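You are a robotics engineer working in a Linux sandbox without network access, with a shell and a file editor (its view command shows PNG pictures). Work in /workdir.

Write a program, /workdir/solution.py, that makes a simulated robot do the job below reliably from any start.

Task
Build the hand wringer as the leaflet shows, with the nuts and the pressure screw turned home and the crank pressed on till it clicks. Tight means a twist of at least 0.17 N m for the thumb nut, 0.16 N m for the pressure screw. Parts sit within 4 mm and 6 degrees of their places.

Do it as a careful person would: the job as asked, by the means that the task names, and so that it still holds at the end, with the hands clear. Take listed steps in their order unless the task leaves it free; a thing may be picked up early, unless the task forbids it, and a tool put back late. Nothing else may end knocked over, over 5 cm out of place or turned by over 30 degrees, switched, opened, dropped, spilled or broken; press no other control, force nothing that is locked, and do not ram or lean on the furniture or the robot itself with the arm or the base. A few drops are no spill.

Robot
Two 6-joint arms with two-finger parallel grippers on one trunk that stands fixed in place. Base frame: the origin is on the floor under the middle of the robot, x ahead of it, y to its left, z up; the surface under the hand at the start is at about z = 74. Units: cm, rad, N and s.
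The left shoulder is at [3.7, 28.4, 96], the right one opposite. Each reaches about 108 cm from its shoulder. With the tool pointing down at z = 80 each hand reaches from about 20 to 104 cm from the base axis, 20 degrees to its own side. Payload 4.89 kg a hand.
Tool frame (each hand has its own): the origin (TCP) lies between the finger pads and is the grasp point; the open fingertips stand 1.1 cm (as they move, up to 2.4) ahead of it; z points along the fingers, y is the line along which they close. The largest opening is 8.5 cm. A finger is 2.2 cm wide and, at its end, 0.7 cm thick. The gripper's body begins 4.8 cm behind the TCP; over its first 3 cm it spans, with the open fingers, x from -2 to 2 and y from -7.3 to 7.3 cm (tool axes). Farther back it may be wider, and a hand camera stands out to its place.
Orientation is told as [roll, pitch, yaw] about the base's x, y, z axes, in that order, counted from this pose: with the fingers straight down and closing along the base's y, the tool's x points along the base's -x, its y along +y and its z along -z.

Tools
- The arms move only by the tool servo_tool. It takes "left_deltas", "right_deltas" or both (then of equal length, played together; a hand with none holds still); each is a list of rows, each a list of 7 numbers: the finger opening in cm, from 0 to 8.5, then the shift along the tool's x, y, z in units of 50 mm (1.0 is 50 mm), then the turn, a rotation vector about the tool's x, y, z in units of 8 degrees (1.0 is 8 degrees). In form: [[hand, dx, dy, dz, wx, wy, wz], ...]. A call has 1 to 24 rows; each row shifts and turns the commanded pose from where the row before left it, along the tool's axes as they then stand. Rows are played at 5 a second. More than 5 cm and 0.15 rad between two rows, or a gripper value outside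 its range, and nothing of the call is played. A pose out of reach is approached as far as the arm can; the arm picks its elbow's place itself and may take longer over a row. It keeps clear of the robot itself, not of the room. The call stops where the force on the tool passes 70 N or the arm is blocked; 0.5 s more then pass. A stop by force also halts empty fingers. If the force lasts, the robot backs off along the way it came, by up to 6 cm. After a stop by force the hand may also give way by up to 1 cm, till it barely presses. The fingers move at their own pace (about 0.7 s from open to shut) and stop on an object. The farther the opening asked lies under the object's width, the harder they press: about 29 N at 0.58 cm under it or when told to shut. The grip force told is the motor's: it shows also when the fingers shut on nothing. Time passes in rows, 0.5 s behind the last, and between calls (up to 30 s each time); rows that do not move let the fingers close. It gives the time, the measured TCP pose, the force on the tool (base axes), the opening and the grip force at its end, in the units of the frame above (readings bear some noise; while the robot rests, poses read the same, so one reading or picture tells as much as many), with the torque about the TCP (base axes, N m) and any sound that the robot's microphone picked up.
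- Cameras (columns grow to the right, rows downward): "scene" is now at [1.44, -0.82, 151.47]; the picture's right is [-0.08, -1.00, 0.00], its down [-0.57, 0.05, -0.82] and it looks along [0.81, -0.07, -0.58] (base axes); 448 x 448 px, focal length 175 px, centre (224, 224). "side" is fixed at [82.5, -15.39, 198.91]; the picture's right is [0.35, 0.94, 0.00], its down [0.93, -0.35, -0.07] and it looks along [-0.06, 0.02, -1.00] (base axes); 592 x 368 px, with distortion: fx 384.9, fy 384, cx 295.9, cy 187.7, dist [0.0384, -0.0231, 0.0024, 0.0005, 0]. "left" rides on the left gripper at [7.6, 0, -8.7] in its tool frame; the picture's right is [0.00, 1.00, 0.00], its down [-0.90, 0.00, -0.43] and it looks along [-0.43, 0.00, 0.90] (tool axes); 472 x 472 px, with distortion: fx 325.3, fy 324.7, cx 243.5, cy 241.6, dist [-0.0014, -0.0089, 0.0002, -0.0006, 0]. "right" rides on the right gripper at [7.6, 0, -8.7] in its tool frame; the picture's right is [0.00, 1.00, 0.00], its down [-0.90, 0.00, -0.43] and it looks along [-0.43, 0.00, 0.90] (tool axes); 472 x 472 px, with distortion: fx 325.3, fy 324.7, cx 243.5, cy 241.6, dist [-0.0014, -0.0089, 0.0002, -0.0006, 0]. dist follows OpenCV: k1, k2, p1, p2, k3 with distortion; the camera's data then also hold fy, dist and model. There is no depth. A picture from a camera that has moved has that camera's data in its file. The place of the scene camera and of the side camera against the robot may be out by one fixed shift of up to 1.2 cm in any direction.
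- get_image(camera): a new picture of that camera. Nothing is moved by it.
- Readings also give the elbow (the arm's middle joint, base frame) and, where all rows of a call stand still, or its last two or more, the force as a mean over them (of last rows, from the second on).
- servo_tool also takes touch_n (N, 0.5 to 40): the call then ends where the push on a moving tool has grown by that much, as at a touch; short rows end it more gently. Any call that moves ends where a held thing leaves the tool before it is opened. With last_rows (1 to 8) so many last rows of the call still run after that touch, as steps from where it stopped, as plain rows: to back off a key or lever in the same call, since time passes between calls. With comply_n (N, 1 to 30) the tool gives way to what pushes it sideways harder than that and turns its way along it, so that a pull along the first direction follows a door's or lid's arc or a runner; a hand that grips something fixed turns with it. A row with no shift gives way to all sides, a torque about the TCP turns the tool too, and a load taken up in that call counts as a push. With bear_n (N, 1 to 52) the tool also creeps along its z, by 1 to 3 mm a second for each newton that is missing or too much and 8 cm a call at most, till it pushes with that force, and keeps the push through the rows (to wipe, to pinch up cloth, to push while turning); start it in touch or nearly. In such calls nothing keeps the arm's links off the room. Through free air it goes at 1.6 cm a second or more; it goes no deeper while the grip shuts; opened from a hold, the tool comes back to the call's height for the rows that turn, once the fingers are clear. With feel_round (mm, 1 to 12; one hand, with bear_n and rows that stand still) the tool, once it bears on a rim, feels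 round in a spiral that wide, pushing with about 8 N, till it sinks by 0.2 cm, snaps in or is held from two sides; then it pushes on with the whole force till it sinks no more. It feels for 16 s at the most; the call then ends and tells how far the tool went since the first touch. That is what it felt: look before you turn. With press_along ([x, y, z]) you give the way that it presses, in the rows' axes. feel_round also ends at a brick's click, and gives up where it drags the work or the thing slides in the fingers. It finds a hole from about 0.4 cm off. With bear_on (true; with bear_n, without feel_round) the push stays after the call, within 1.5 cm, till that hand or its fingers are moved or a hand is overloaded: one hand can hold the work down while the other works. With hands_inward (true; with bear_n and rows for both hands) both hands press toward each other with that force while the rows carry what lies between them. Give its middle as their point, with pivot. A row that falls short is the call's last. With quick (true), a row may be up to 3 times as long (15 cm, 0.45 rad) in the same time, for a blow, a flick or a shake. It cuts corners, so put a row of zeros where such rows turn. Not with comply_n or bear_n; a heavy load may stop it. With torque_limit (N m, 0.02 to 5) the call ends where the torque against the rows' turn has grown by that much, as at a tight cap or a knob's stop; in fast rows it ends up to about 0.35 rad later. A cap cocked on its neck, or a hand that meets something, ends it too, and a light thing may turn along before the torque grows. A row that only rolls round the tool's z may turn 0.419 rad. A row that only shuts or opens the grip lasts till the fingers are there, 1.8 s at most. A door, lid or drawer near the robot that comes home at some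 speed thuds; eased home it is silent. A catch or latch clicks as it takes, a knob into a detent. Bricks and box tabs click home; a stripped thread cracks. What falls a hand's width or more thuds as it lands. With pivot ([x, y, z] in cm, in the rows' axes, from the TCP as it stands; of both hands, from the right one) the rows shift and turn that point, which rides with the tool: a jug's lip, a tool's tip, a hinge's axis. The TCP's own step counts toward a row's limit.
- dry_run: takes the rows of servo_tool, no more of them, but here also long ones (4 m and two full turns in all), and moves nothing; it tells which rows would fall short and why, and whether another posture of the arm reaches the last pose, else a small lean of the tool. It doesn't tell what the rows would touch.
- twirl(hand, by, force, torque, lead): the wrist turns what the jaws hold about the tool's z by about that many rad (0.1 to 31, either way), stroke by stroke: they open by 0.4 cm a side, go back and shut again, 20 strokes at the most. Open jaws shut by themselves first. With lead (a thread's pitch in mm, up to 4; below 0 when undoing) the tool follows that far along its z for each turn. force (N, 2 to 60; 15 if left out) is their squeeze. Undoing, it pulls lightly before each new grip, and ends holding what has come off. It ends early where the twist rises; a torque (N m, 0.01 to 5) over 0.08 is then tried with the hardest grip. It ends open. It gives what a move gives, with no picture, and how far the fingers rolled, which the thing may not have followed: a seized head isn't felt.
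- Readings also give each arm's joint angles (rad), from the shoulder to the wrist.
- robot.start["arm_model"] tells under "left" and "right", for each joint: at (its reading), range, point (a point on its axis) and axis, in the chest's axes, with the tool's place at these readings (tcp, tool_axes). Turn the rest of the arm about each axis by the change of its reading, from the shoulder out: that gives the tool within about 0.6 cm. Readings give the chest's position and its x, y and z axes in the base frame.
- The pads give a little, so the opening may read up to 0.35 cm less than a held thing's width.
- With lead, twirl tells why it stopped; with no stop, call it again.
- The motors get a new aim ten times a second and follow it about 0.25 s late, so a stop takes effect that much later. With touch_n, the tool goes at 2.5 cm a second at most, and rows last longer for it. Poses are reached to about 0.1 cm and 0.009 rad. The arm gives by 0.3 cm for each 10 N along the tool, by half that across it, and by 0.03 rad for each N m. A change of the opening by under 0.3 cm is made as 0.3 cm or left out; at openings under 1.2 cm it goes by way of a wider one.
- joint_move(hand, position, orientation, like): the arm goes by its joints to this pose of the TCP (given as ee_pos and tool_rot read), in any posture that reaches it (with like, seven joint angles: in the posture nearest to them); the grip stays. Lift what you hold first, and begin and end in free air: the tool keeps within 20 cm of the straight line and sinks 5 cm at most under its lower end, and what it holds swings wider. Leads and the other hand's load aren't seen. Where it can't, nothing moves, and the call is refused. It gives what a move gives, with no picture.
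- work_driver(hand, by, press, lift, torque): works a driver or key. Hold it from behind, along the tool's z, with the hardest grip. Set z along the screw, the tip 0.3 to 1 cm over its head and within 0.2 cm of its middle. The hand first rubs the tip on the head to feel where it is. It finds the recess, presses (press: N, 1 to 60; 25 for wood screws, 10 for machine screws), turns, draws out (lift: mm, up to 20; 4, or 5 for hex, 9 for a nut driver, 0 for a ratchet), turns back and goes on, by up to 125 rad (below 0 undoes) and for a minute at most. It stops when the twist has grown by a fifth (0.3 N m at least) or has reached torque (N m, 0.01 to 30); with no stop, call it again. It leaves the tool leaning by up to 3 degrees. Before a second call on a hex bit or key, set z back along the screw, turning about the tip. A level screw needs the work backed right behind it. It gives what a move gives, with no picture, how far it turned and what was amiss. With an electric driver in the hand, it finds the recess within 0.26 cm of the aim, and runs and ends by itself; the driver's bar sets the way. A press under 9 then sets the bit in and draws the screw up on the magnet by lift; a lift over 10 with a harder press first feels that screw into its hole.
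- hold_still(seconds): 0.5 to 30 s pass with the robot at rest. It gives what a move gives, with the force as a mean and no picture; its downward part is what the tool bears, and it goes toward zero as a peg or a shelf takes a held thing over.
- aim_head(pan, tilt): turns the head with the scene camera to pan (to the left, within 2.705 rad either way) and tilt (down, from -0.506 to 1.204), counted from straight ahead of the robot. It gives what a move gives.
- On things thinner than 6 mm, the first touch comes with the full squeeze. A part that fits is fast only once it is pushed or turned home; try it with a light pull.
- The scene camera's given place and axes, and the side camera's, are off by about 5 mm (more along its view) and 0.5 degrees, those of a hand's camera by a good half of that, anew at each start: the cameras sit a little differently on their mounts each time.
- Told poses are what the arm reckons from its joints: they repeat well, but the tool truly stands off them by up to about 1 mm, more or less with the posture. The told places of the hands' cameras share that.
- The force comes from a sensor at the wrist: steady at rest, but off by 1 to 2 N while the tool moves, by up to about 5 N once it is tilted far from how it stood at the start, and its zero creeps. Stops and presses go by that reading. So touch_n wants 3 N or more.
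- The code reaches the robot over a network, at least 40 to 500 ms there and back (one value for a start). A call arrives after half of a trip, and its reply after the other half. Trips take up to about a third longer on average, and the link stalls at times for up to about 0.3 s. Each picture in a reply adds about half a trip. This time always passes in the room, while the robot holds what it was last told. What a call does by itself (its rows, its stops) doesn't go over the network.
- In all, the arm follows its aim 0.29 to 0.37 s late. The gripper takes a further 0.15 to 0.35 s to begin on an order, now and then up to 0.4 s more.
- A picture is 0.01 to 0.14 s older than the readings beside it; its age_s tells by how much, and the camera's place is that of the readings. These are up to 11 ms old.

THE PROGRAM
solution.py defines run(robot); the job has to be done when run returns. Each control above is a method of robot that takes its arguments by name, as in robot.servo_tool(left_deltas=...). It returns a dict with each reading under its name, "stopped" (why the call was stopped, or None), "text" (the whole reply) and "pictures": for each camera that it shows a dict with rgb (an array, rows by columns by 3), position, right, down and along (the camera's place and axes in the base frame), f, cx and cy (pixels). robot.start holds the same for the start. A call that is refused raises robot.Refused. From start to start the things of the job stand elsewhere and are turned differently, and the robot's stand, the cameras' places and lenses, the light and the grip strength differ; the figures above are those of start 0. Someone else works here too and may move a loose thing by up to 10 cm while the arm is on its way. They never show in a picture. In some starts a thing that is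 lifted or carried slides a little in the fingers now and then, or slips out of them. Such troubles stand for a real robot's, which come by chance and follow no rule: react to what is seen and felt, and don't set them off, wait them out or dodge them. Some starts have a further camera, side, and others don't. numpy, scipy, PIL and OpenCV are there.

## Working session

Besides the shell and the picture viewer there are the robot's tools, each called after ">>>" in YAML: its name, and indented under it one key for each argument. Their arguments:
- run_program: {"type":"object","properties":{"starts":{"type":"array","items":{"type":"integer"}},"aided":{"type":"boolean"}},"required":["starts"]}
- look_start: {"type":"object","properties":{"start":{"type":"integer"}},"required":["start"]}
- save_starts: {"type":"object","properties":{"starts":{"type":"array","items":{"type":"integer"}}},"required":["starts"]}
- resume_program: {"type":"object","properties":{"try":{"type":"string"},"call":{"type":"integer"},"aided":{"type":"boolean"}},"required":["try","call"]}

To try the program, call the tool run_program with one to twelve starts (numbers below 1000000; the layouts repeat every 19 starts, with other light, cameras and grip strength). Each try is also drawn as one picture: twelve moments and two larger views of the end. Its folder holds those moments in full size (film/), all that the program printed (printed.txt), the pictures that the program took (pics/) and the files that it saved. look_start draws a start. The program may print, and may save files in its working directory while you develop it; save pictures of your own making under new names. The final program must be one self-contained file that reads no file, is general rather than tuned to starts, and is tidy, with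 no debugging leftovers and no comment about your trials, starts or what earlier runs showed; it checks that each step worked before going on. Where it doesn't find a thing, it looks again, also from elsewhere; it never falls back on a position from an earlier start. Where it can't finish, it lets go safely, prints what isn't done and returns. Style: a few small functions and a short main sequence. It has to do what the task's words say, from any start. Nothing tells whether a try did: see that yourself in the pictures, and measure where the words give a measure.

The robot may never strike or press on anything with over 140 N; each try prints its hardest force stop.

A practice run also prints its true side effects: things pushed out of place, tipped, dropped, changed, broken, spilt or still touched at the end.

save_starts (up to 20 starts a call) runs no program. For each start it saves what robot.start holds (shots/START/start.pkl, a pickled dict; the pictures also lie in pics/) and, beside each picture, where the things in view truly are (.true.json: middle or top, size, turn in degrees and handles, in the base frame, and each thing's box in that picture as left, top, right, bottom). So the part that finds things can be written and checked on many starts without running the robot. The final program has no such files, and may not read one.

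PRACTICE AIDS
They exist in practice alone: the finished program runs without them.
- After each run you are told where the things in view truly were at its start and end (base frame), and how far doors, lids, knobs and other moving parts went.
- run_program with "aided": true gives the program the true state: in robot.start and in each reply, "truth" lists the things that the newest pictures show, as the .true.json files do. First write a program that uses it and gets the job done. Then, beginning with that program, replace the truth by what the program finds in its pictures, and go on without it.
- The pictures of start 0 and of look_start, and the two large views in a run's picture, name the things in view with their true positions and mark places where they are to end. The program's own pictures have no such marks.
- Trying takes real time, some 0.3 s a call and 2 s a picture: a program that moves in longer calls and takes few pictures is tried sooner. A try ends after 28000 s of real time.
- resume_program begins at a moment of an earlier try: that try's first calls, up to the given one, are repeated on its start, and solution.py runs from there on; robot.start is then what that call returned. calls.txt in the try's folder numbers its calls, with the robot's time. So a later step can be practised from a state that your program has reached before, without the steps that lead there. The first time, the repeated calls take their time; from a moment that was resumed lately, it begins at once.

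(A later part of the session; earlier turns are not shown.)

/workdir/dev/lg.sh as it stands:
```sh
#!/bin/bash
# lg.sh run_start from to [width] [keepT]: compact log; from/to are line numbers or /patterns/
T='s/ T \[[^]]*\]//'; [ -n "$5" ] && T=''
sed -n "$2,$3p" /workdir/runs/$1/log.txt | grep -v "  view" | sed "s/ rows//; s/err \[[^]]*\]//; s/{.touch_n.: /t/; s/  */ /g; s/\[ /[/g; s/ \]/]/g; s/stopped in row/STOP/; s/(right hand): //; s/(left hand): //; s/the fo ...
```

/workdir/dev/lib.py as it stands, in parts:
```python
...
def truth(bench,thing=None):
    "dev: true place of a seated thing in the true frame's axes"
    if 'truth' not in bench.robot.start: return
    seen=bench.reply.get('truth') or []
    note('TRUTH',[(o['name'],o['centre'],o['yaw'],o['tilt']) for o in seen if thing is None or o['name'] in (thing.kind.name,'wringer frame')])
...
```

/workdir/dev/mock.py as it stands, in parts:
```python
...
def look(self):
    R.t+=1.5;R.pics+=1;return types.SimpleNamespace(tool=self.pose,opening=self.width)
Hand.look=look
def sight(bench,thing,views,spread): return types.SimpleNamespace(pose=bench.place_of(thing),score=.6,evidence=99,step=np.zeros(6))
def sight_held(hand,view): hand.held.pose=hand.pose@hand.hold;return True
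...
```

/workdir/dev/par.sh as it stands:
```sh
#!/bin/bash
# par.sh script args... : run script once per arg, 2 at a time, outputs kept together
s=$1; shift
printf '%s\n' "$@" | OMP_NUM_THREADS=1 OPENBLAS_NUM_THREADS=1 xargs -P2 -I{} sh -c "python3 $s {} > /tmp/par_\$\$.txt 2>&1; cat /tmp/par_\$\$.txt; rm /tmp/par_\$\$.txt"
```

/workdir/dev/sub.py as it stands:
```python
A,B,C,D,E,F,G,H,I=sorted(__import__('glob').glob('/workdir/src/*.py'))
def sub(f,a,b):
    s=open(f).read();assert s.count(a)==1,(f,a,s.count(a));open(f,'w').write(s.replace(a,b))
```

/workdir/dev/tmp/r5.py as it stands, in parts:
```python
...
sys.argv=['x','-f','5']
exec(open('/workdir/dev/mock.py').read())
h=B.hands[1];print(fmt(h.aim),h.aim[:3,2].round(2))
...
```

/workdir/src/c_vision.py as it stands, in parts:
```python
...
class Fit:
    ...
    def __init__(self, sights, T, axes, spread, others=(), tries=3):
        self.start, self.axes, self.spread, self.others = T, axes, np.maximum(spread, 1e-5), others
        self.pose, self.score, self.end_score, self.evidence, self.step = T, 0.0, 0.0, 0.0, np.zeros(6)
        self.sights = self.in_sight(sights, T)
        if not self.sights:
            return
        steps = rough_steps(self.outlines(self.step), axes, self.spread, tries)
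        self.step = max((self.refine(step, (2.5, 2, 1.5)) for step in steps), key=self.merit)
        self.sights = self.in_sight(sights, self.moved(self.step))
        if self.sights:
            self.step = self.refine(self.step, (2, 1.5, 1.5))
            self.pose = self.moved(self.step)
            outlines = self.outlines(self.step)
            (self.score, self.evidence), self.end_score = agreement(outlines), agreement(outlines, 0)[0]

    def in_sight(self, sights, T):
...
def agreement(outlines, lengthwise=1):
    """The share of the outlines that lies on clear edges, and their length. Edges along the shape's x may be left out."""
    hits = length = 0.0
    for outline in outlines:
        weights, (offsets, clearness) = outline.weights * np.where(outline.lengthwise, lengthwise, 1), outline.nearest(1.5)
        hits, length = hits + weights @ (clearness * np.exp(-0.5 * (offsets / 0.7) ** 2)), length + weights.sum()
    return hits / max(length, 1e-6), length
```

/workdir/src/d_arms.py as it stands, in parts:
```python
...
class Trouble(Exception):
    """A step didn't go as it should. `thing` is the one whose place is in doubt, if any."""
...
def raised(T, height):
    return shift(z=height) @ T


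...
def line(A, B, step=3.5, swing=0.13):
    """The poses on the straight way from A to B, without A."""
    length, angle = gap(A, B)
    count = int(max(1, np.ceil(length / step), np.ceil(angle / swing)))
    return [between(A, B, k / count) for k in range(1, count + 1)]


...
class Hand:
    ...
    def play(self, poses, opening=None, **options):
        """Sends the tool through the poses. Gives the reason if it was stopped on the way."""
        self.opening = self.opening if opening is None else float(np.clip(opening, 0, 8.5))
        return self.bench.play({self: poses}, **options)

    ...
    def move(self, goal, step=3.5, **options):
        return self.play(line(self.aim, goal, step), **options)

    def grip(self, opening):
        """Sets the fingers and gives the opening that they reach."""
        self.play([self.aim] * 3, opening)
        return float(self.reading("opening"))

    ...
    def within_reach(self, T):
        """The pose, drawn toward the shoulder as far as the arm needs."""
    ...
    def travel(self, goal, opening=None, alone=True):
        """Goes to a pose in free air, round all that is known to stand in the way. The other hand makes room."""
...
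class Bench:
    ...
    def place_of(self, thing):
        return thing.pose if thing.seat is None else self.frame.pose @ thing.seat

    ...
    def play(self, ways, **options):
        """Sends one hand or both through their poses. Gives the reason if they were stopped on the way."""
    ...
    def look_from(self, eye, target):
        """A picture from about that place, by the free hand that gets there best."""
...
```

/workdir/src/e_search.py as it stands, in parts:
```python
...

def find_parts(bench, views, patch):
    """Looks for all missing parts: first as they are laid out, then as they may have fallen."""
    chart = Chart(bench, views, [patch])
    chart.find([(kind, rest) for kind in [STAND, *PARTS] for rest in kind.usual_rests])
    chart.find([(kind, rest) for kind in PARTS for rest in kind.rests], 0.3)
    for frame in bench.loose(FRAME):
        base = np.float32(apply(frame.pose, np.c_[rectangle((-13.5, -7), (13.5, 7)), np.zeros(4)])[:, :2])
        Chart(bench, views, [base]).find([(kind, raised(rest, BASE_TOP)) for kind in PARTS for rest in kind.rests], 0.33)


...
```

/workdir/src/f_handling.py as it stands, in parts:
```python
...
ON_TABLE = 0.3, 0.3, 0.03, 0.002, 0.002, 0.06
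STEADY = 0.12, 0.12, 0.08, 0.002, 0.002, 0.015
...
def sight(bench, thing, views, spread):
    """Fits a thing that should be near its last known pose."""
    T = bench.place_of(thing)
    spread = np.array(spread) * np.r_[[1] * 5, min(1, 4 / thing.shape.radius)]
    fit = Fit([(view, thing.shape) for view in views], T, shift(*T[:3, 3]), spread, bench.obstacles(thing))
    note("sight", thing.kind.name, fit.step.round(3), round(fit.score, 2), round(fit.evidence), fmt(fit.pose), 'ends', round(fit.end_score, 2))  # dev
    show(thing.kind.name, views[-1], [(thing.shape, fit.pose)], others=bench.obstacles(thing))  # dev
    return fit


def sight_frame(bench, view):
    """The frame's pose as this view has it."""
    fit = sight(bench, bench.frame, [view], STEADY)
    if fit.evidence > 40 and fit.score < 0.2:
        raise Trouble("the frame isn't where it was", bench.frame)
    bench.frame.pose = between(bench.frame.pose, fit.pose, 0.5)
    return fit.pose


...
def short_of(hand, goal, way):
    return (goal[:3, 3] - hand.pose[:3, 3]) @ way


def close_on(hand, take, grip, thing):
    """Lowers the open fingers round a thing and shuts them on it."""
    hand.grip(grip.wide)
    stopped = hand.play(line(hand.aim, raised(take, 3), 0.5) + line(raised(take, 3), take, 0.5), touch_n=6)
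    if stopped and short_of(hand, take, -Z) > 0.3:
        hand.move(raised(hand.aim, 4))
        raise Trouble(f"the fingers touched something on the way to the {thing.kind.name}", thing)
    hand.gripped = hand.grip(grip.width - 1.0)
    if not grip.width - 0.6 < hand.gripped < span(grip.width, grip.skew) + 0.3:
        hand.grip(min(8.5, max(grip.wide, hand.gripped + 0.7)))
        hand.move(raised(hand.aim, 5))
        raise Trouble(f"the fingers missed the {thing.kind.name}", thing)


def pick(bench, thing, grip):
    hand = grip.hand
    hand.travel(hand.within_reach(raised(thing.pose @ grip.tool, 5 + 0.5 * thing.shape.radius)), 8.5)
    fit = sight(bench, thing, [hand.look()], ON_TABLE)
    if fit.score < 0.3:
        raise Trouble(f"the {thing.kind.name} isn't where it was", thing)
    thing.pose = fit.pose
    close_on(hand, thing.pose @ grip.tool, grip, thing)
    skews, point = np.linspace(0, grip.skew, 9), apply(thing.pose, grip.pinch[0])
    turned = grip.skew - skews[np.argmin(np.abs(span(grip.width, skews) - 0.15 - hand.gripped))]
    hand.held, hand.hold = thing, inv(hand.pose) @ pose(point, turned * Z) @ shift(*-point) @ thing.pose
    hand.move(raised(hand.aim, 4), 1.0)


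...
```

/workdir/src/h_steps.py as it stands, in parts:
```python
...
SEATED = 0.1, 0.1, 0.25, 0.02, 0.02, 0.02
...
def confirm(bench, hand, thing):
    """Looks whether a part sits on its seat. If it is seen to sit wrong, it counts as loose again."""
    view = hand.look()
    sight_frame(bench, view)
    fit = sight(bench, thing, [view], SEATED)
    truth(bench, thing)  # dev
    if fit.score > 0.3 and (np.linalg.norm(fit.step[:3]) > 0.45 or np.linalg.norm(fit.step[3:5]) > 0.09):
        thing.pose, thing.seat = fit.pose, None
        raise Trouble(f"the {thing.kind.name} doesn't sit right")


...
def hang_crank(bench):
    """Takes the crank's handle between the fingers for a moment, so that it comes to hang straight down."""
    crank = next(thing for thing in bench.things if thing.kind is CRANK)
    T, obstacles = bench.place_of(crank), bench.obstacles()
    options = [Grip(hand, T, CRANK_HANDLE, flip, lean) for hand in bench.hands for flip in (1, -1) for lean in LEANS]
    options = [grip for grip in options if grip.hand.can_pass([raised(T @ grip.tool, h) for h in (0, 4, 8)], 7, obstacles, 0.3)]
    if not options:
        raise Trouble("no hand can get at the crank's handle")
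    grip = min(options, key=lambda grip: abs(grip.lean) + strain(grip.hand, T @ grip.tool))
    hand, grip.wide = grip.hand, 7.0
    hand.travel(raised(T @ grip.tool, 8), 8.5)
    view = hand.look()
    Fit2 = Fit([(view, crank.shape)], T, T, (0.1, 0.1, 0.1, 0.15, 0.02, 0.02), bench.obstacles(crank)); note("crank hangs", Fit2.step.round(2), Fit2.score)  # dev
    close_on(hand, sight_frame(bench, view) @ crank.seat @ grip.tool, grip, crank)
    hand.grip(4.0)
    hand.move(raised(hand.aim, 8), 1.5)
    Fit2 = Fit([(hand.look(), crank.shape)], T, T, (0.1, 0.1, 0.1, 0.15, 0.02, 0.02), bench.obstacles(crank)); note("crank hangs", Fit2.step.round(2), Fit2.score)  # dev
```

```bash
cd /workdir && dev/lg.sh 026_start1 100 135 200; echo; dev/lg.sh 026_start6 100 175 200; echo; dev/lg.sh 026_start15 190 225 200;  dev/lg.sh 026_start15 625 665 200
```

```text
lettering 0.44
=== saved 3 time 183.9
===== 3 drip pan cpu 36
carry drip pan right 0 [0. 0. 1.65] [68.6 2.49 78.45] [179.9 0. -88.3]
 189.2 l 19 at [42.23 58.09 109.97] F [-0.5 -0.1 0.1] open 8.52/8.50 grip 0 
 193.3 r 16 at [48.91 -28.93 86.1] F [0.5 0.1 0.] open 8.52/8.50 grip 0 
sight drip pan [-0.22 -0.056 0.007 -0. 0.001 -0.002] 0.84 221 [48.74 -28.88 73.81] [0. -0. -174.3]
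 196.6 r 4 at [48.75 -28.82 79.59] F [0.6 -0.1 0.3] open 6.92/6.95 grip 0 
 198.7 r 6 t6} at [48.73 -28.87 77.41] F [0.6 0.3 1.5] open 6.95/6.95 grip 0 STOP 6 touch
 199.9 r 2 at [48.69 -28.84 81.41] F [0.4 -0.2 -0.1] open 6.92/6.95 grip 0 
TROUBLE the fingers touched something on the way to the drip pan 199.9
 202.8 r 10 at [42.85 -16.51 106.78] F [0.9 -0.9 1.] open 8.52/8.50 grip 0 
 206.8 r 7 at [62.61 -16.35 106.68] F [0.5 -0.7 1.6] open 8.52/8.50 grip 0 
 210.9 r 8 at [62.9 -39.94 106.63] F [0.7 -0.7 1.4] open 8.52/8.50 grip 0 
 214.9 r 7 at [43.17 -39.9 106.66] F [0.4 -0.3 1.6] open 8.52/8.50 grip 0 
found feed board 0.71 [56.84 -36.93 73.97] [0. -0. -0.6]
found drip pan 0.56 [54.82 -27.09 73.91] [0. -0. -174.]
found crank 0.54 [64.74 -16.09 75.08] [-90. -0. 18.8]
found bronze bearing 0.46 [43.46 -19.14 73.97] [0. -0. -105.4]
found pressure screw 0.44 [50.98 -16.78 74.88] [90. -0. 39.8]
carry drip pan right 0 [-2. 0. 1.65] [68.54 4.48 78.46] [1.799e+02 1.000e-01 -8.830e+01]
 225.7 r 14 at [56.84 -26.82 86.3] F [0.2 -0.2 0.4] open 8.52/8.50 grip 0 
sight drip pan [0.037 0.19 -0.067 -0. 0.001 -0.003] 0.85 235 [54.86 -26.9 73.85] [0.000e+00 -1.000e-01 -1.742e+02]
 229.0 r 4 at [56.86 -26.7 79.7] F [0.3 0. 0.3] open 6.92/6.95 grip 0 
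 231.1 r 6 t6} at [56.93 -26.69 76.71] F [0.4 -0.1 0.5] open 6.92/6.95 grip 0 
 233.0 r 3 at [56.92 -26.7 76.71] F [-0.1 0.2 0.9] open 5.59/4.55 grip 32 
 234.6 r 4 at [56.89 -26.69 80.71] F [0.2 -0.2 -0.8] open 5.59/4.55 grip 31 
 241.1 r 24 at [58.55 -22.26 102.95] F [0. -0.1 -0.1] open 5.59/4.55 grip 32 
 246.8 r 24 at [68.54 4.52 103.03] F [0.5 -0.2 -0.8] open 5.59/4.55 grip 31 
 251.4 r 19 at [68.57 4.57 82.93] F [0.3 -0.1 -0.1] open 5.59/4.55 grip 32 

=== saved 3 time 193.8
===== 3 drip pan cpu 34
carry drip pan right 0 [0. 0. 1.65] [77.88 -23.97 78.49] [-179.8 -0. 178.]
 198.2 r 13 at [52.05 -47.66 86.25] F [0.8 -0.5 0.] open 8.47/8.50 grip 0 
sight drip pan [-0.029 0.149 -0.122 -0. 0.002 0.001] 0.85 227 [52.02 -47.44 73.92] [0.00e+00 -1.00e-01 -1.77e+02]
 202.1 r 4 at [52.06 -47.41 79.81] F [0.2 0.1 0.7] open 7.00/6.95 grip 0 
 204.3 r 6 t6} at [52.09 -47.49 77.44] F [0.1 0.6 2.2] open 7.00/6.95 grip 0 STOP 6 touch
 205.8 r 2 at [52.08 -47.47 81.49] F [0. 0.1 -0.3] open 7.00/6.95 grip 0 
TROUBLE the fingers touched something on the way to the drip pan 205.8
 208.9 r 10 at [43.97 -34.87 107.31] F [-1.3 -0.1 -0.4] open 8.47/8.50 grip 0 
 213.6 r 8 at [65.83 -34.92 107.26] F [-1.5 0.4 0.3] open 8.47/8.50 grip 0 
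 218.2 r 8 at [66.29 -58.6 107.26] F [-1.2 1.1 -0.2] open 8.47/8.50 grip 0 
 222.8 r 8 at [43.76 -60.14 107.38] F [0.1 0.9 -0.2] open 8.47/8.50 grip 0 
found drip pan 0.66 [58.51 -48.24 74.03] [-0. -0. -177.]
found feed board 0.66 [55.18 -55.29 74.09] [0. 0.1 0.9]
found crank 0.6 [63.91 -36.2 75.13] [-90. 0. 1.1]
found thumb nut 0.6 [42.14 -30.61 74.02] [-0. 0. -133.1]
found top bearing 0.56 [52.67 -35. 74.05] [-0. 0. -100.8]
carry drip pan right 0 [0. 0. 1.65] [77.88 -23.97 78.49] [-179.8 0. 178.]
 233.3 r 15 at [58.52 -48.32 86.25] F [-0.1 -0.4 0.5] open 8.47/8.50 grip 0 
sight drip pan [0.077 0.09 -0.086 -0. 0.001 -0.001] 0.85 226 [58.59 -48.15 73.94] [-0.00e+00 -1.00e-01 -1.77e+02]
 237.3 r 4 at [58.57 -48.13 79.83] F [0.3 -0.3 0.4] open 7.00/6.95 grip 0 
 239.5 r 6 t6} at [58.61 -48.17 76.81] F [0. 0. 0.1] open 7.00/6.95 grip 0 
 241.8 r 3 at [58.6 -48.17 76.81] F [0.3 -0.3 0.1] open 5.61/4.55 grip 27 
 243.7 r 4 at [58.56 -48.12 80.82] F [0.4 -0.1 -1.1] open 5.61/4.55 grip 27 
 250.4 r 24 at [61.54 -44.42 103.] F [-0.4 -0.1 -0.3] open 5.61/4.55 grip 28 
 256.3 r 24 at [77.74 -23.94 101.82] F [0.1 0.1 -0.3] open 5.61/4.55 grip 28 
 260.4 r 17 at [77.76 -23.92 83.05] F [0.2 0.5 0.7] open 4.59/4.55 grip 0 STOP 17 the held thing left the tool; the commanded 
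TROUBLE the drip pan slipped out of the fingers 260.4
 264.9 r 17 at [69.44 -14.6 107.32] F [-0.4 0.2 0.3] open 8.47/8.50 grip 0 
 271.5 r 18 at [87.07 -15.72 107.35] F [2. 0.6 -0.1] open 8.47/8.50 grip 0 
 276.2 r 8 at [86.92 -37.62 107.37] F [2.1 0.6 0.] open 8.47/8.50 grip 0 
 280.8 r 8 at [65.14 -37.65 107.33] F [2.4 0.4 0.4] open 8.47/8.50 grip 0 
found thumb nut 0.57 [71.74 -6.83 73.98] [-0. 0. -96.2]
found crank 0.43 [64.01 -36.12 75.09] [-90. 0. 1.4]
found drip pan 0.72 [77.96 -23.69 77.25] [-180. -0. 177.7]
TROUBLE no hand can get the drip pan to a better place 282.1
 315.3 r 8 at [66.79 -15.88 107.36] F [0.8 0.2 0.4] open 8.47/8.50 grip 0 
 320.1 r 8 at [87.24 -15.46 107.38] F [1.5 0.5 0.6] open 8.47/8.50 grip 0 
 324.8 r 8 at [87.16 -37.4 107.36] F [2.3 1.1 0.1] open 8.47/8.50 grip 0 
 329.4 r 8 at [65.23 -37.44 107.28] F [2.9 0.5 0.4] open 8.47/8.50 grip 0 
found thumb nut 0.59 [71.76 -6.82 74.] [-0. 0. -95.6]
found crank 0.48 [64.02 -36.12 75.09] [-90. 0. 1.1]
found drip pan 0.68 [77.8 -23.85 75.52] [0. 0. 177.7]
carry drip pan right 0 [0. 0. 1.65] [77.88 -23.97 78.49] [-179.8 0. 178.]
 343.9 r 24 at [77.84 -23.83 98.34] F [0.6 0. 0.9] open 8.47/8.50 grip 0 
 346.5 r 8 at [77.9 -23.87 87.87] F [0.5 -0.2 0.3] open 8.47/8.50 grip 0 
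sight drip pan [-0.038 0.005 0.037 -0. 0.002 0.] 0.81 228 [77.77 -23.85 75.56] [0.000e+00 -1.000e-01 1.777e+02]
 350.3 r 4 at [77.77 -23.81 81.35] F [0.5 0.2 0.7] open 7.00/6.95 grip 0 
 352.6 r 6 t6} at [77.78 -23.8 78.34] F [0.5 -0.1 0.2] open 7.00/6.95 grip 0 
 354.8 r 3 at [77.77 -23.79 78.36] F [0. 0.2 0.9] open 5.61/4.55 grip 28 
 356.7 r 4 at [77.76 -23.78 82.38] F [0.1 -0.5 -1.1] open 5.61/4.55 grip 28 
 358.2 r 2 at [77.82 -23.92 82.82] F [0. 0.6 -0.8] open 5.61/4.55 grip 27 
held drip pan ([-0.04, 0.05, -0.04, -0.0, -0.0, -0.0], (0.61)) ([-0.04, 0.05, -0.04, -0.0, -0.0, -0.0], (0.61)) 
sight frame [-0.08 0.158 -0.099 -0.001 -0. 0.004] 0.52 198 [77.81 -23.83 73.98] [0.3 0. 178.2]
 361.8 r 2 at [77.78 -23.79 81.33] F [0.7 -0.1 0.1] open 5.61/4.55 grip 28 
 364.6 r 9 t4} at [77.87 -23.83 78.96] F [-0.3 0.2 -0.2] open 5.61/4.55 grip 27 
 367.1 r 8 t4} at [77.86 -23.83 78.39] F [0. 0.1 1.5] open 5.61/4.55 grip 28 STOP 8 touch
brought drip pan 0 0.1
 369.4 r 3 at [77.85 -23.82 78.39] F [0.5 0.3 0.5] open 6.39/6.41 grip 0 

carry bronze bearing right -0.4 [0. 0. 1.2] [84.3 -3.5 95.57] [179.9 22.9 177.2]
 340.5 r 24 at [56.92 2.6 89.27] F [0.5 -0.7 0.9] open 8.48/8.50 grip 0 
 342.6 r 5 at [56.94 2.57 83.28] F [0.6 -0.5 0.9] open 8.48/8.50 grip 0 
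sight bronze bearing [-0.013 -0.183 -0.01 -0. -0. -0.002] 0.57 123 [57.59 2.49 74.02] [-0. -0. -85.8]
 347.0 r 2 at [56.91 2.42 80.02] F [0.5 -0.7 0.5] open 4.32/4.32 grip 0 
 349.4 r 6 t6} at [56.92 2.41 77.] F [0.3 -1.1 0.7] open 4.32/4.32 grip 0 
 351.6 r 3 at [56.91 2.41 76.99] F [0.4 -1. 0.9] open 2.91/1.92 grip 33 
 353.4 r 4 at [56.94 2.42 80.99] F [0.4 -1.1 -1.1] open 2.91/1.92 grip 33 
 355.6 r 21 at [56.97 2.44 98.56] F [0.5 -0.5 -0.6] open 1.92/1.92 grip 0 STOP 6 the held thing left the tool; the commanded {'heard': 'thud'
TROUBLE the bronze bearing slipped out of the fingers 355.6
 360.9 r 20 at [41.92 -58. 110.05] F [1.1 0.2 0.3] open 1.92/1.92 grip 0 
 365.1 l 15 at [48.12 10.83 106.8] F [-0.3 0.4 1.2] open 8.48/8.50 grip 0 
 370.0 l 8 at [68.52 10.42 106.89] F [-0.7 -0.3 0.2] open 8.48/8.50 grip 0 
 376.7 l 17 at [41.91 57.96 110.08] F [-0.3 -0.8 0.3] open 8.48/8.50 grip 0 
 381.8 r 20 at [67. -5.7 107.08] F [-0.2 -1. 0.4] open 8.51/8.50 grip 0 
 386.8 r 8 at [44.99 -5.72 107.14] F [0.9 -0.4 0.6] open 8.51/8.50 grip 0 
found thrust cup 0.51 [57.64 -10.71 73.99] [-0. 0. 116.5]
found top bearing 0.5 [56.26 10.87 73.99] [0. 0. -107.6]
found bronze bearing 0.45 [56.32 2.53 73.94] [-0. -0. -86.7]
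found middle bearing 0.43 [68.72 -10.09 74.03] [-0. -0. 64.4]
found thumb nut 0.42 [67.44 -2.64 74.] [-0. 0. -96.9]
carry bronze bearing right -0.4 [0. 0. 1.2] [84.3 -3.5 95.57] [179.9 22.9 177.2]
 396.4 r 19 at [55.67 2.44 83.34] F [0.4 -0.3 0.9] open 8.51/8.50 grip 0 
sight bronze bearing [0.169 -0.045 0.01 -0. -0. -0.002] 0.59 121 [56.49 2.48 73.95] [0. -0. -86.8]
 400.8 r 2 at [55.92 2.47 79.95] F [0.4 -0.5 0.8] open 4.32/4.32 grip 0 
 403.1 r 6 t6} at [55.91 2.49 76.96] F [0.3 -0.5 0.3] open 4.32/4.32 grip 0 
 405.4 r 3 at [55.91 2.5 76.96] F [0.7 0.3 0.7] open 2.91/1.92 grip 34 
 407.3 r 4 at [55.93 2.48 80.97] F [0.1 -0.7 -1.4] open 2.91/1.92 grip 34 
 412.9 r 22 at [84.43 -3.47 99.15] F [0.6 -0.4 -0.5] open 2.91/1.92 grip 33 
 988.5 r 24 at [64.19 -27.01 88.34] F [1.4 0.3 0.2] open 8.48/8.50 grip 0 
 990.7 r 5 at [64.18 -27.01 82.41] F [0.9 0.3 0.1] open 8.48/8.50 grip 0 
sight thumb nut [-0.06 -0.014 -0.005 0. 0. -0.005] 0.6 41 [64.04 -27.02 73.96] [0. 0. 36.9]
 995.1 r 2 at [64.04 -27.01 79.63] F [1.6 0.3 0.6] open 3.87/3.84 grip 0 
 997.4 r 6 t6} at [64.04 -27.01 76.66] F [1.9 0.1 0.4] open 3.87/3.84 grip 0 
 999.6 r 3 at [64.04 -27.01 76.68] F [1.7 0.5 0.8] open 2.48/1.44 grip 31 
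 1001.4 r 4 at [64.06 -27. 80.6] F [1.7 0.3 -0.7] open 1.47/1.44 grip 0 STOP 4 the held thing left the tool; the commanded 
TROUBLE the thumb nut slipped out of the fingers 1001.4
 1004.5 r 10 at [55.73 -14.4 107.08] F [1.2 0.1 0.2] open 8.51/8.50 grip 0 
 1010.9 r 15 at [76.69 -18.79 106.97] F [0.8 0.5 -1.1] open 8.51/8.50 grip 0 
 1015.8 r 8 at [75.05 -41.19 107.09] F [2.3 0.4 -0.7] open 8.51/8.50 grip 0 
 1020.7 r 8 at [53.08 -41.03 107.12] F [2.2 -0.4 -0.6] open 8.51/8.50 grip 0 
found thumb nut 0.61 [65.17 -19.39 74.02] [0. 0. 37.9]
found thumb nut 0.6 [71.79 -19.5 74.02] [-0. -0. 169.4]
found thumb nut 0.6 [63.83 -26.99 74.02] [-0. 0. -0.6]
found crank 0.57 [77.25 -31.35 75.11] [-90. -0. 1.]
frame plan [84.38 -14.71 73.97] [-0.1 -0.1 -92.9] -> [72.38 -12.71 73.97] [-0.1 -0.1 -92.9] ['thumb nut', 'thumb nut', 'thumb nut', 'thumb nut']
stopover thumb nut right (0, 0) [67.44 -2.64 74.] [-0. 0. -96.9] -> [57. 7.2 74.] [0. 0. 0.]
 1030.3 r 17 at [67.48 -2.6 82.54] F [1.1 0. 0.1] open 8.51/8.50 grip 0 
sight thumb nut [-0.073 0.009 -0.009 -0. 0. -0.003] 0.56 41 [67.37 -2.63 73.99] [-0. 0. -97.]
 1034.7 r 2 at [67.39 -2.61 79.72] F [1.1 0. 0.1] open 3.87/3.84 grip 0 
 1037.1 r 6 t6} at [67.35 -2.63 76.7] F [1.6 -0.4 0.] open 3.87/3.84 grip 0 
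 1039.3 r 3 at [67.35 -2.62 76.71] F [1.4 -0.1 -0.3] open 2.43/1.44 grip 30 
 1041.0 r 4 at [67.41 -2.68 80.61] F [1.5 -0.3 -0.9] open 1.47/1.44 grip 0 STOP 4 the held thing left the tool; the commanded 
TROUBLE the thumb nut slipped out of the fingers 1041.0
 1046.4 r 21 at [41.93 -57.98 109.96] F [1.7 0. -0.1] open 1.47/1.44 grip 0 
 1050.9 l 17 at [57.84 5.63 106.84] F [-0.3 0.3 1.5] open 8.51/8.50 grip 0 
 1057.1 l 14 at [76.86 5.78 106.89] F [-1.3 0.4 0.7] open 8.51/8.50 grip 0 
 1064.4 l 20 at [42.05 57.94 110.26] F [0.3 -0.5 0.9] open 8.51/8.50 grip 0 
 1069.6 r 20 at [76.74 -10.92 107.] F [1. -0.6 0.8] open 8.48/8.50 grip 0 
 1074.5 r 8 at [54.87 -11.02 107.] F [1.4 -0.5 0.6] open 8.48/8.50 grip 0 
```

```bash
cd /workdir && grep -n "SLID" runs/026_*/log.txt | cut -c1-230; grep -n -B2 -A3 "TROUBLE" runs/026_start8/log.txt | sed 's/err \[[^]]*\]//; s/ T \[[^]]*\]//; s/  */ /g' | cut -c1-200 | head -30; cat runs/026_start15/printed.txt | tail -20
```

```text
runs/026_start0/log.txt:579:held thrust cup ([-0.05, -0.0, -0.0, 0.0, 0.01, -0.0], np.float64(0.5)) ([-0.11, -0.01, 0.1, 0.0, 0.04, -0.0], np.float64(0.6)) SLID
runs/026_start1/log.txt:455:held top roller ([-0.04, -0.05, 0.07, -0.0, 0.0, 0.01], np.float64(0.42)) ([-0.13, 0.03, 0.5, -0.0, 0.07, 0.0], np.float64(0.58)) SLID
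runs/026_start1/log.txt:777:held pressure screw ([0.1, 0.03, 0.06, -0.0, 0.0, -0.0], np.float64(0.33)) ([-0.39, 0.03, -0.22, -0.01, -0.04, 0.0], np.float64(0.47)) SLID
runs/026_start15/log.txt:583:held thrust cup ([-0.07, -0.05, 0.08, 0.0, 0.01, -0.0], np.float64(0.55)) ([-0.16, -0.05, 0.21, 0.01, 0.01, -0.01], np.float64(0.64)) SLID
runs/026_start2/log.txt:801:held pressure screw ([0.05, 0.05, 0.02, -0.0, 0.0, 0.0], np.float64(0.36)) ([-0.23, 0.05, -0.38, 0.0, -0.08, -0.02], np.float64(0.51)) SLID
runs/026_start8/log.txt:396:held middle bearing ([0.06, -0.0, 0.2, -0.0, -0.0, 0.01], np.float64(0.27)) ([0.02, 0.0, 0.45, -0.0, 0.0, 0.01], np.float64(0.52)) SLID
203- 335.2 r 4 rows at [49.7 -4.15 81. ] F [ 1.1 -0.5 -0.5] open 2.92/1.92 grip 36 
204- 336.8 r 24 rows at [49.7 -4.13 91.51] F [ 0.7 -0.6 0.5] open 1.91/1.92 grip 0 stopped in row 4 (right hand): the held thing left the tool; the commanded {'stopped in row 4 (right hand)': 'the hel
205:TROUBLE the bronze bearing slipped out of the fingers 336.8
206- 341.4 r 18 rows at [ 41.93 -57.95 110.07] F [ 1.2 0.5 -0.7] open 1.91/1.92 grip 0 
207- 345.6 l 17 rows at [ 41.42 4.02 106.64] F [-0.5 0. -0.7] open 8.48/8.50 grip 0 
208- view 40 left tool-vs-reading [-0.008 0.065 -0.051] [-0.0008 -0.0018 -0.0008]
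--
708- 1342.5 l 4 rows at [74.04 -9.37 80.74] F [ 0.9 -0.5 -0.9] open 2.48/1.44 grip 37 
709- 1345.5 l 24 rows at [ 68.87 -11.53 100.93] F [ 0.2 -0.3 -0.7] open 1.41/1.44 grip 0 stopped in row 10 (left hand): the held thing left the tool; the commanded {'heard': 'thud', 'stopped in row 10
710:TROUBLE the thumb nut slipped out of the fingers 1345.5
711- 1351.0 l 23 rows at [ 41.94 57.97 110.04] F [ 0.3 -0.5 -0.3] open 1.41/1.44 grip 0 
712- 1355.9 r 20 rows at [ 57.86 2.92 106.92] F [2. 1.5 1.2] open 8.53/8.50 grip 0 
713- view 88 right tool-vs-reading [-0.006 0.033 0.009] [-0.0011 0.0031 -0.001 ]
--
824- 1870.6 r 3 rows at [ 49.27 -31.03 76.79] F [-0.4 -1. 0.8] open 2.48/2.46 grip 0 
825- 1871.8 r 2 rows at [ 49.24 -31. 81.76] F [ 0.2 -1.2 0. ] open 2.48/2.46 grip 0 
826:TROUBLE the fingers missed the pressure screw 1871.8
827- 1874.8 r 10 rows at [ 41.61 -19.15 107.02] F [ 0.3 -0.1 -0.5] open 8.48/8.50 grip 0 
828- view 103 right tool-vs-reading [-0.075 -0.005 -0.065] [-0.0019 -0.0012 -0.0012]
829- 1878.8 r 7 rows at [ 61.85 -19.08 106.92] F [-0.1 -1. -0.5] open 8.48/8.50 grip 0 
--
844- 1905.9 r 3 rows at [ 49.43 -31.07 76.8 ] F [ 0.2 -1.1 0.9] open 2.39/2.46 grip 0 
845- 1907.2 r 2 rows at [ 49.4 -31.08 81.77] F [ 0.2 -1.1 0. ] open 2.39/2.46 grip 0 
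846:TROUBLE the fingers missed the pressure screw 1907.2
847- 1910.2 r 10 rows at [ 41.5 -19.09 106.95] F [ 0.3 0. -0.6] open 8.53/8.50 grip 0 
848- view 108 right tool-vs-reading [-0.095 0.028 -0.038] [-0.0016 -0.0014 -0.0013]
849- 1914.2 r 7 rows at [ 61.97 -19.06 106.97] F [ 0. -0.5 0.3] open 8.53/8.50 grip 0 
--
864- 1942.0 r 3 rows at [ 49.62 -31.25 76.85] F [ 0.6 -1.2 0.4] open 2.48/2.46 grip 0 
865- 1943.3 r 2 rows at [ 49.59 -31.23 81.76] F [ 0.1 -1.1 0.4] open 2.44/2.46 grip 0 
Trouble: the bronze bearing slipped out of the fingers.
Trouble: the thumb nut slipped out of the fingers.
Trouble: the thumb nut slipped out of the fingers.
Trouble: the fingers touched something on the way to the frame.
Trouble: the fingers touched something on the way to the frame.
Trouble: the fingers touched something on the way to the frame.
Trouble: the fingers touched something on the way to the frame.
NOT DONE setting the frame within reach
steps 15 time 1381.9 cpu 61
```

```bash
cd /workdir && cat > /tmp/e1.py <<'EOF'
exec(open('/workdir/dev/sub.py').read())
sub(F,'''def close_on(hand, take, grip, thing):
    """Lowers the open fingers round a thing and shuts them on it."""
    hand.grip(grip.wide)
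    stopped = hand.play(line(hand.aim, raised(take, 3), 0.5) + line(raised(take, 3), take, 0.5), touch_n=6)
    if stopped and short_of(hand, take, -Z) > 0.3:
        hand.move(raised(hand.aim, 4))
        raise Trouble(f"the fingers touched something on the way to the {thing.kind.name}", thing)
    hand.gripped''','''def lower(hand, goal, thing):
    """Lowers the open fingers toward a thing, feeling for anything in their way."""
    stopped = hand.play(line(hand.aim, raised(goal, 2), 0.5) + line(raised(goal, 2), goal, 0.5), touch_n=6)
    if stopped and short_of(hand, goal, -Z) > 0.3:
        hand.move(raised(hand.aim, 4))
        raise Trouble(f"the fingers touched something on the way to the {thing.kind.name}", thing)


def close_on(hand, take, grip, thing):
    """Lowers the open fingers round a thing and shuts them on it."""
    lower(hand, take, thing)
    hand.gripped''')
sub(F,'''def pick(bench, thing, grip):
    hand = grip.hand
    hand.travel(hand.within_reach(raised(thing.pose @ grip.tool, 5 + 0.5 * thing.shape.radius)), 8.5)
    fit = sight(bench, thing, [hand.look()], ON_TABLE)
    if fit.score < 0.3:
        raise Trouble(f"the {thing.kind.name} isn't where it was", thing)
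    thing.pose = fit.pose
    close_on''','''def spot(bench, hand, thing):
    """Measures where a loose thing lies, with the hand that is about to take it."""
    fit = sight(bench, thing, [hand.look()], ON_TABLE)
    if fit.score < 0.25 or fit.end_score < 0.2:
        raise Trouble(f"the {thing.kind.name} isn't where it was", thing)
    thing.pose = fit.pose


def pick(bench, thing, grip):
    """Takes a loose thing up, after one look at the whole of it and a last one from just above it."""
    hand = grip.hand
    hand.travel(hand.within_reach(raised(thing.pose @ grip.tool, 6 + 0.5 * thing.shape.radius)), grip.wide)
    spot(bench, hand, thing)
    lower(hand, raised(thing.pose @ grip.tool, 3), thing)
    spot(bench, hand, thing)
    close_on''')
sub(H,'''    hand.travel(raised(T @ grip.tool, 8), 8.5)
''','''    hand.travel(raised(T @ grip.tool, 8), grip.wide)
''')
sub(C,'''            (self.score, self.evidence), self.end_score = agreement(outlines), agreement(outlines, 0)[0]
''','''            (self.score, self.evidence), (share, length) = agreement(outlines), agreement(outlines, 0)
            self.end_score = share if length > 6 else self.score
            self.end_length = length  # dev
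''')
sub(F,"'ends', round(fit.end_score, 2))","'ends', round(fit.end_score, 2), round(getattr(fit, 'end_length', 0)))")
sub(H,'''    """Looks whether a part sits on its seat. If it is seen to sit wrong, it counts as loose again."""
    view = hand.look()
    sight_frame(bench, view)
    fit = sight(bench, thing, [view], SEATED)
    truth(bench, thing)  # dev
    if fit.score > 0.3 and (np.linalg.norm(fit.step[:3]) > 0.45 or np.linalg.norm(fit.step[3:5]) > 0.09):
        thing.pose, thing.seat = fit.pose, None
        raise Trouble(f"the {thing.kind.name} doesn't sit right")
''','''    """Looks whether a part sits on its seat, in doubt from two more sides. If not, it counts as loose again."""
    views = [hand.look()]
    truth(bench, thing)  # dev
    for _ in range(2):
        views = views or close_views(bench, bench.place_of(thing))
        sight_frame(bench, views)
        fit = sight(bench, thing, views, SEATED)
        if fit.score > 0.25 and np.linalg.norm(fit.step[:3]) < 0.45 and np.linalg.norm(fit.step[3:5]) < 0.09:
            return
        views = None
    thing.pose, thing.seat = fit.pose, None
    raise Trouble(f"the {thing.kind.name} doesn't sit right", thing)
''')
sub(F,'''def sight_frame(bench, view):
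    """The frame's pose as this view has it."""
    fit = sight(bench, bench.frame, [view], STEADY)''','''def sight_frame(bench, *views):
    """The frame's pose as these views have it."""
    fit = sight(bench, bench.frame, views, STEADY)''')
sub(H,"        sight_frame(bench, views)\n","        sight_frame(bench, *views)\n")
sub(E,'''def find_parts(bench, views, patch):''','''def close_views(bench, T):
    """Two slanting pictures of a place, from its left and its right."""
    return [bench.look_from(T[:3, 3] + (-8, side, 22), T[:3, 3]) for side in (11, -11)]


def find_parts(bench, views, patch):''')
s=open('/workdir/dev/mock.py').read()
s=s.replace("score=.6,evidence=99,","score=.6,end_score=.6,evidence=99,")
open('/workdir/dev/mock.py','w').write(s)
EOF
python3 /tmp/e1.py && cat > dev/exp/wheel.py <<'EOF'

STEPS=STEPS[:3]+STEPS[14:16]
EOF
python3 dev/build.py exp dev/exp/wheel.py && time dev/par.sh dev/mock.py $(seq 0 18)
```

```text
layout 1
   crank -80.2
   sim 1651 calls 337 pics 88 cpu 17
layout 0
   stop leaf spring (-0.4, 0);   frame [ 87.98 -12.01  74.09 [ 71.98 -12.01  74.09 ['thumb nut', 'thumb nut', 'pressure screw']
   stop thumb nut (0, 0);   stop thumb nut (0, 0);   stop pressure screw (-0.4, 0);   crank -80.2
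   sim 1866 calls 414 pics 102 cpu 22
layout 2
   stop pressure screw (0, 0);   crank -80.2
   sim 1656 calls 346 pics 91 cpu 18
layout 3
   stop leaf spring (0, 0);   frame [ 82.98 -18.44  74.02 [ 72.98 -18.44  74.02 ['thumb nut', 'thumb nut']
   stop thumb nut (0, 0);   stop thumb nut (0, 0);   crank -80.2
   sim 1780 calls 387 pics 99 cpu 19
layout 4
   stop leaf spring (0, 0);   frame [ 82.75 -18.12  73.95 [ 74.75 -18.12  73.95 ['thumb nut']
   stop thumb nut (0, 0);   stop thumb nut (0, 0);   stop pressure screw (-0.2, 0);   crank -80.2
   sim 1799 calls 397 pics 102 cpu 20
layout 5
   stop pressure screw (1.0, 0);   crank -80.2
   sim 1703 calls 356 pics 91 cpu 20
layout 6
   frame [ 77.88 -23.98  74.1  [ 75.88 -25.98  74.1  []
   stop thumb nut (0, 0);   crank -80.2
   sim 1755 calls 372 pics 93 cpu 19
layout 7
   frame [74.53  2.17 73.92 [66.53  2.17 73.92 ['thumb nut']
   stop thumb nut (0, 0);   stop thumb nut (0.6, 0);   stop pressure screw (0, 0);   crank -80.2
   sim 1781 calls 383 pics 99 cpu 21
layout 8
   stop thumb nut (0, 0);   stop pressure screw (0, 0);   crank -80.2
   sim 1758 calls 372 pics 94 cpu 20
layout 9
   frame [68.97  1.54 74.   [66.97  1.54 74.   ['thumb nut']
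   stop thumb nut (0, 0);   crank -80.2
   sim 1697 calls 359 pics 93 cpu 17
layout 10
   stop leaf spring (0, 0);   frame [88.63 -5.77 73.93 [ 72.63 -13.77  73.93 ['thumb nut', 'thumb nut', 'thumb nut', 'thumb nut']
   stop thumb nut (0, 0);   stop thumb nut (0, 0);   stop thumb nut (0, 0);   stop thumb nut (0, 0);   stop pressure screw (-0.2, 0);   crank -80.2
   sim 1925 calls 432 pics 108 cpu 20
layout 11
   stop bronze bearing (0.2, 0);   stop pressure screw (1.0, 0);   crank -80.2
   sim 1780 calls 379 pics 94 cpu 18
layout 12
   stop leaf spring (0, 0);   frame [ 83.5  -17.97  73.93 [ 75.5  -23.97  73.93 ['thumb nut', 'crank']
   stop thumb nut (0, 0);   stop crank (0.6, 0);   stop pressure screw (-0.2, 0);   crank -80.2
   sim 1804 calls 399 pics 102 cpu 16
layout 13
   frame [ 78.03 -17.63  73.96 [ 74.03 -19.63  73.96 ['thumb nut']
   stop thumb nut (0, 0);   crank -80.2
   sim 1710 calls 361 pics 93 cpu 17
layout 14
   stop bronze bearing (-0.4, 0);   frame [87.08 -6.88 73.98 [ 71.08 -12.88  73.98 ['thumb nut', 'thumb nut', 'crank', 'thumb nut']
   stop thumb nut (0, 0);   stop thumb nut (0, 0);   stop crank (-0.2, 0);   stop thumb nut (0, 0);   stop thumb nut (-0.2, 0);   stop pressure screw (-0.8, -0.2);   crank -80.2
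   sim 1947 calls 440 pics 111 cpu 20
layout 15
   stop leaf spring (-0.2, 0);   frame [ 84.46 -14.7   74.03 [ 72.46 -12.7   74.03 ['thumb nut', 'thumb nut', 'thumb nut', 'thumb nut']
   stop thumb nut (0, 0);   stop thumb nut (0, 0);   stop thumb nut (0, 0);   stop thumb nut (0, 0);   stop feed board (0.6, 0.4);   crank -80.2
   sim 1873 calls 419 pics 108 cpu 22
layout 16
   frame [ 80.07 -13.7   74.01 [ 72.07 -13.7   74.01 ['thumb nut', 'thumb nut']
   stop thumb nut (0, 0);   stop thumb nut (0, 0);   crank -80.2
   sim 1760 calls 382 pics 96 cpu 15
layout 17
   frame [81.38 -4.1  73.99 [ 71.38 -10.1   73.99 ['thumb nut', 'crank']
   stop thumb nut (0, 0);   stop crank (-0.2, 0);   stop pressure screw (1.0, 0);   crank -80.2
   sim 1830 calls 396 pics 99 cpu 18
layout 18
   frame [68.43  1.47 74.03 [66.43  1.47 74.03 ['thumb nut']
   stop thumb nut (0, 0);   crank -80.2
   sim 1735 calls 370 pics 93 cpu 17
real	3m13.505s
user	6m10.523s
sys	0m1.937s
```

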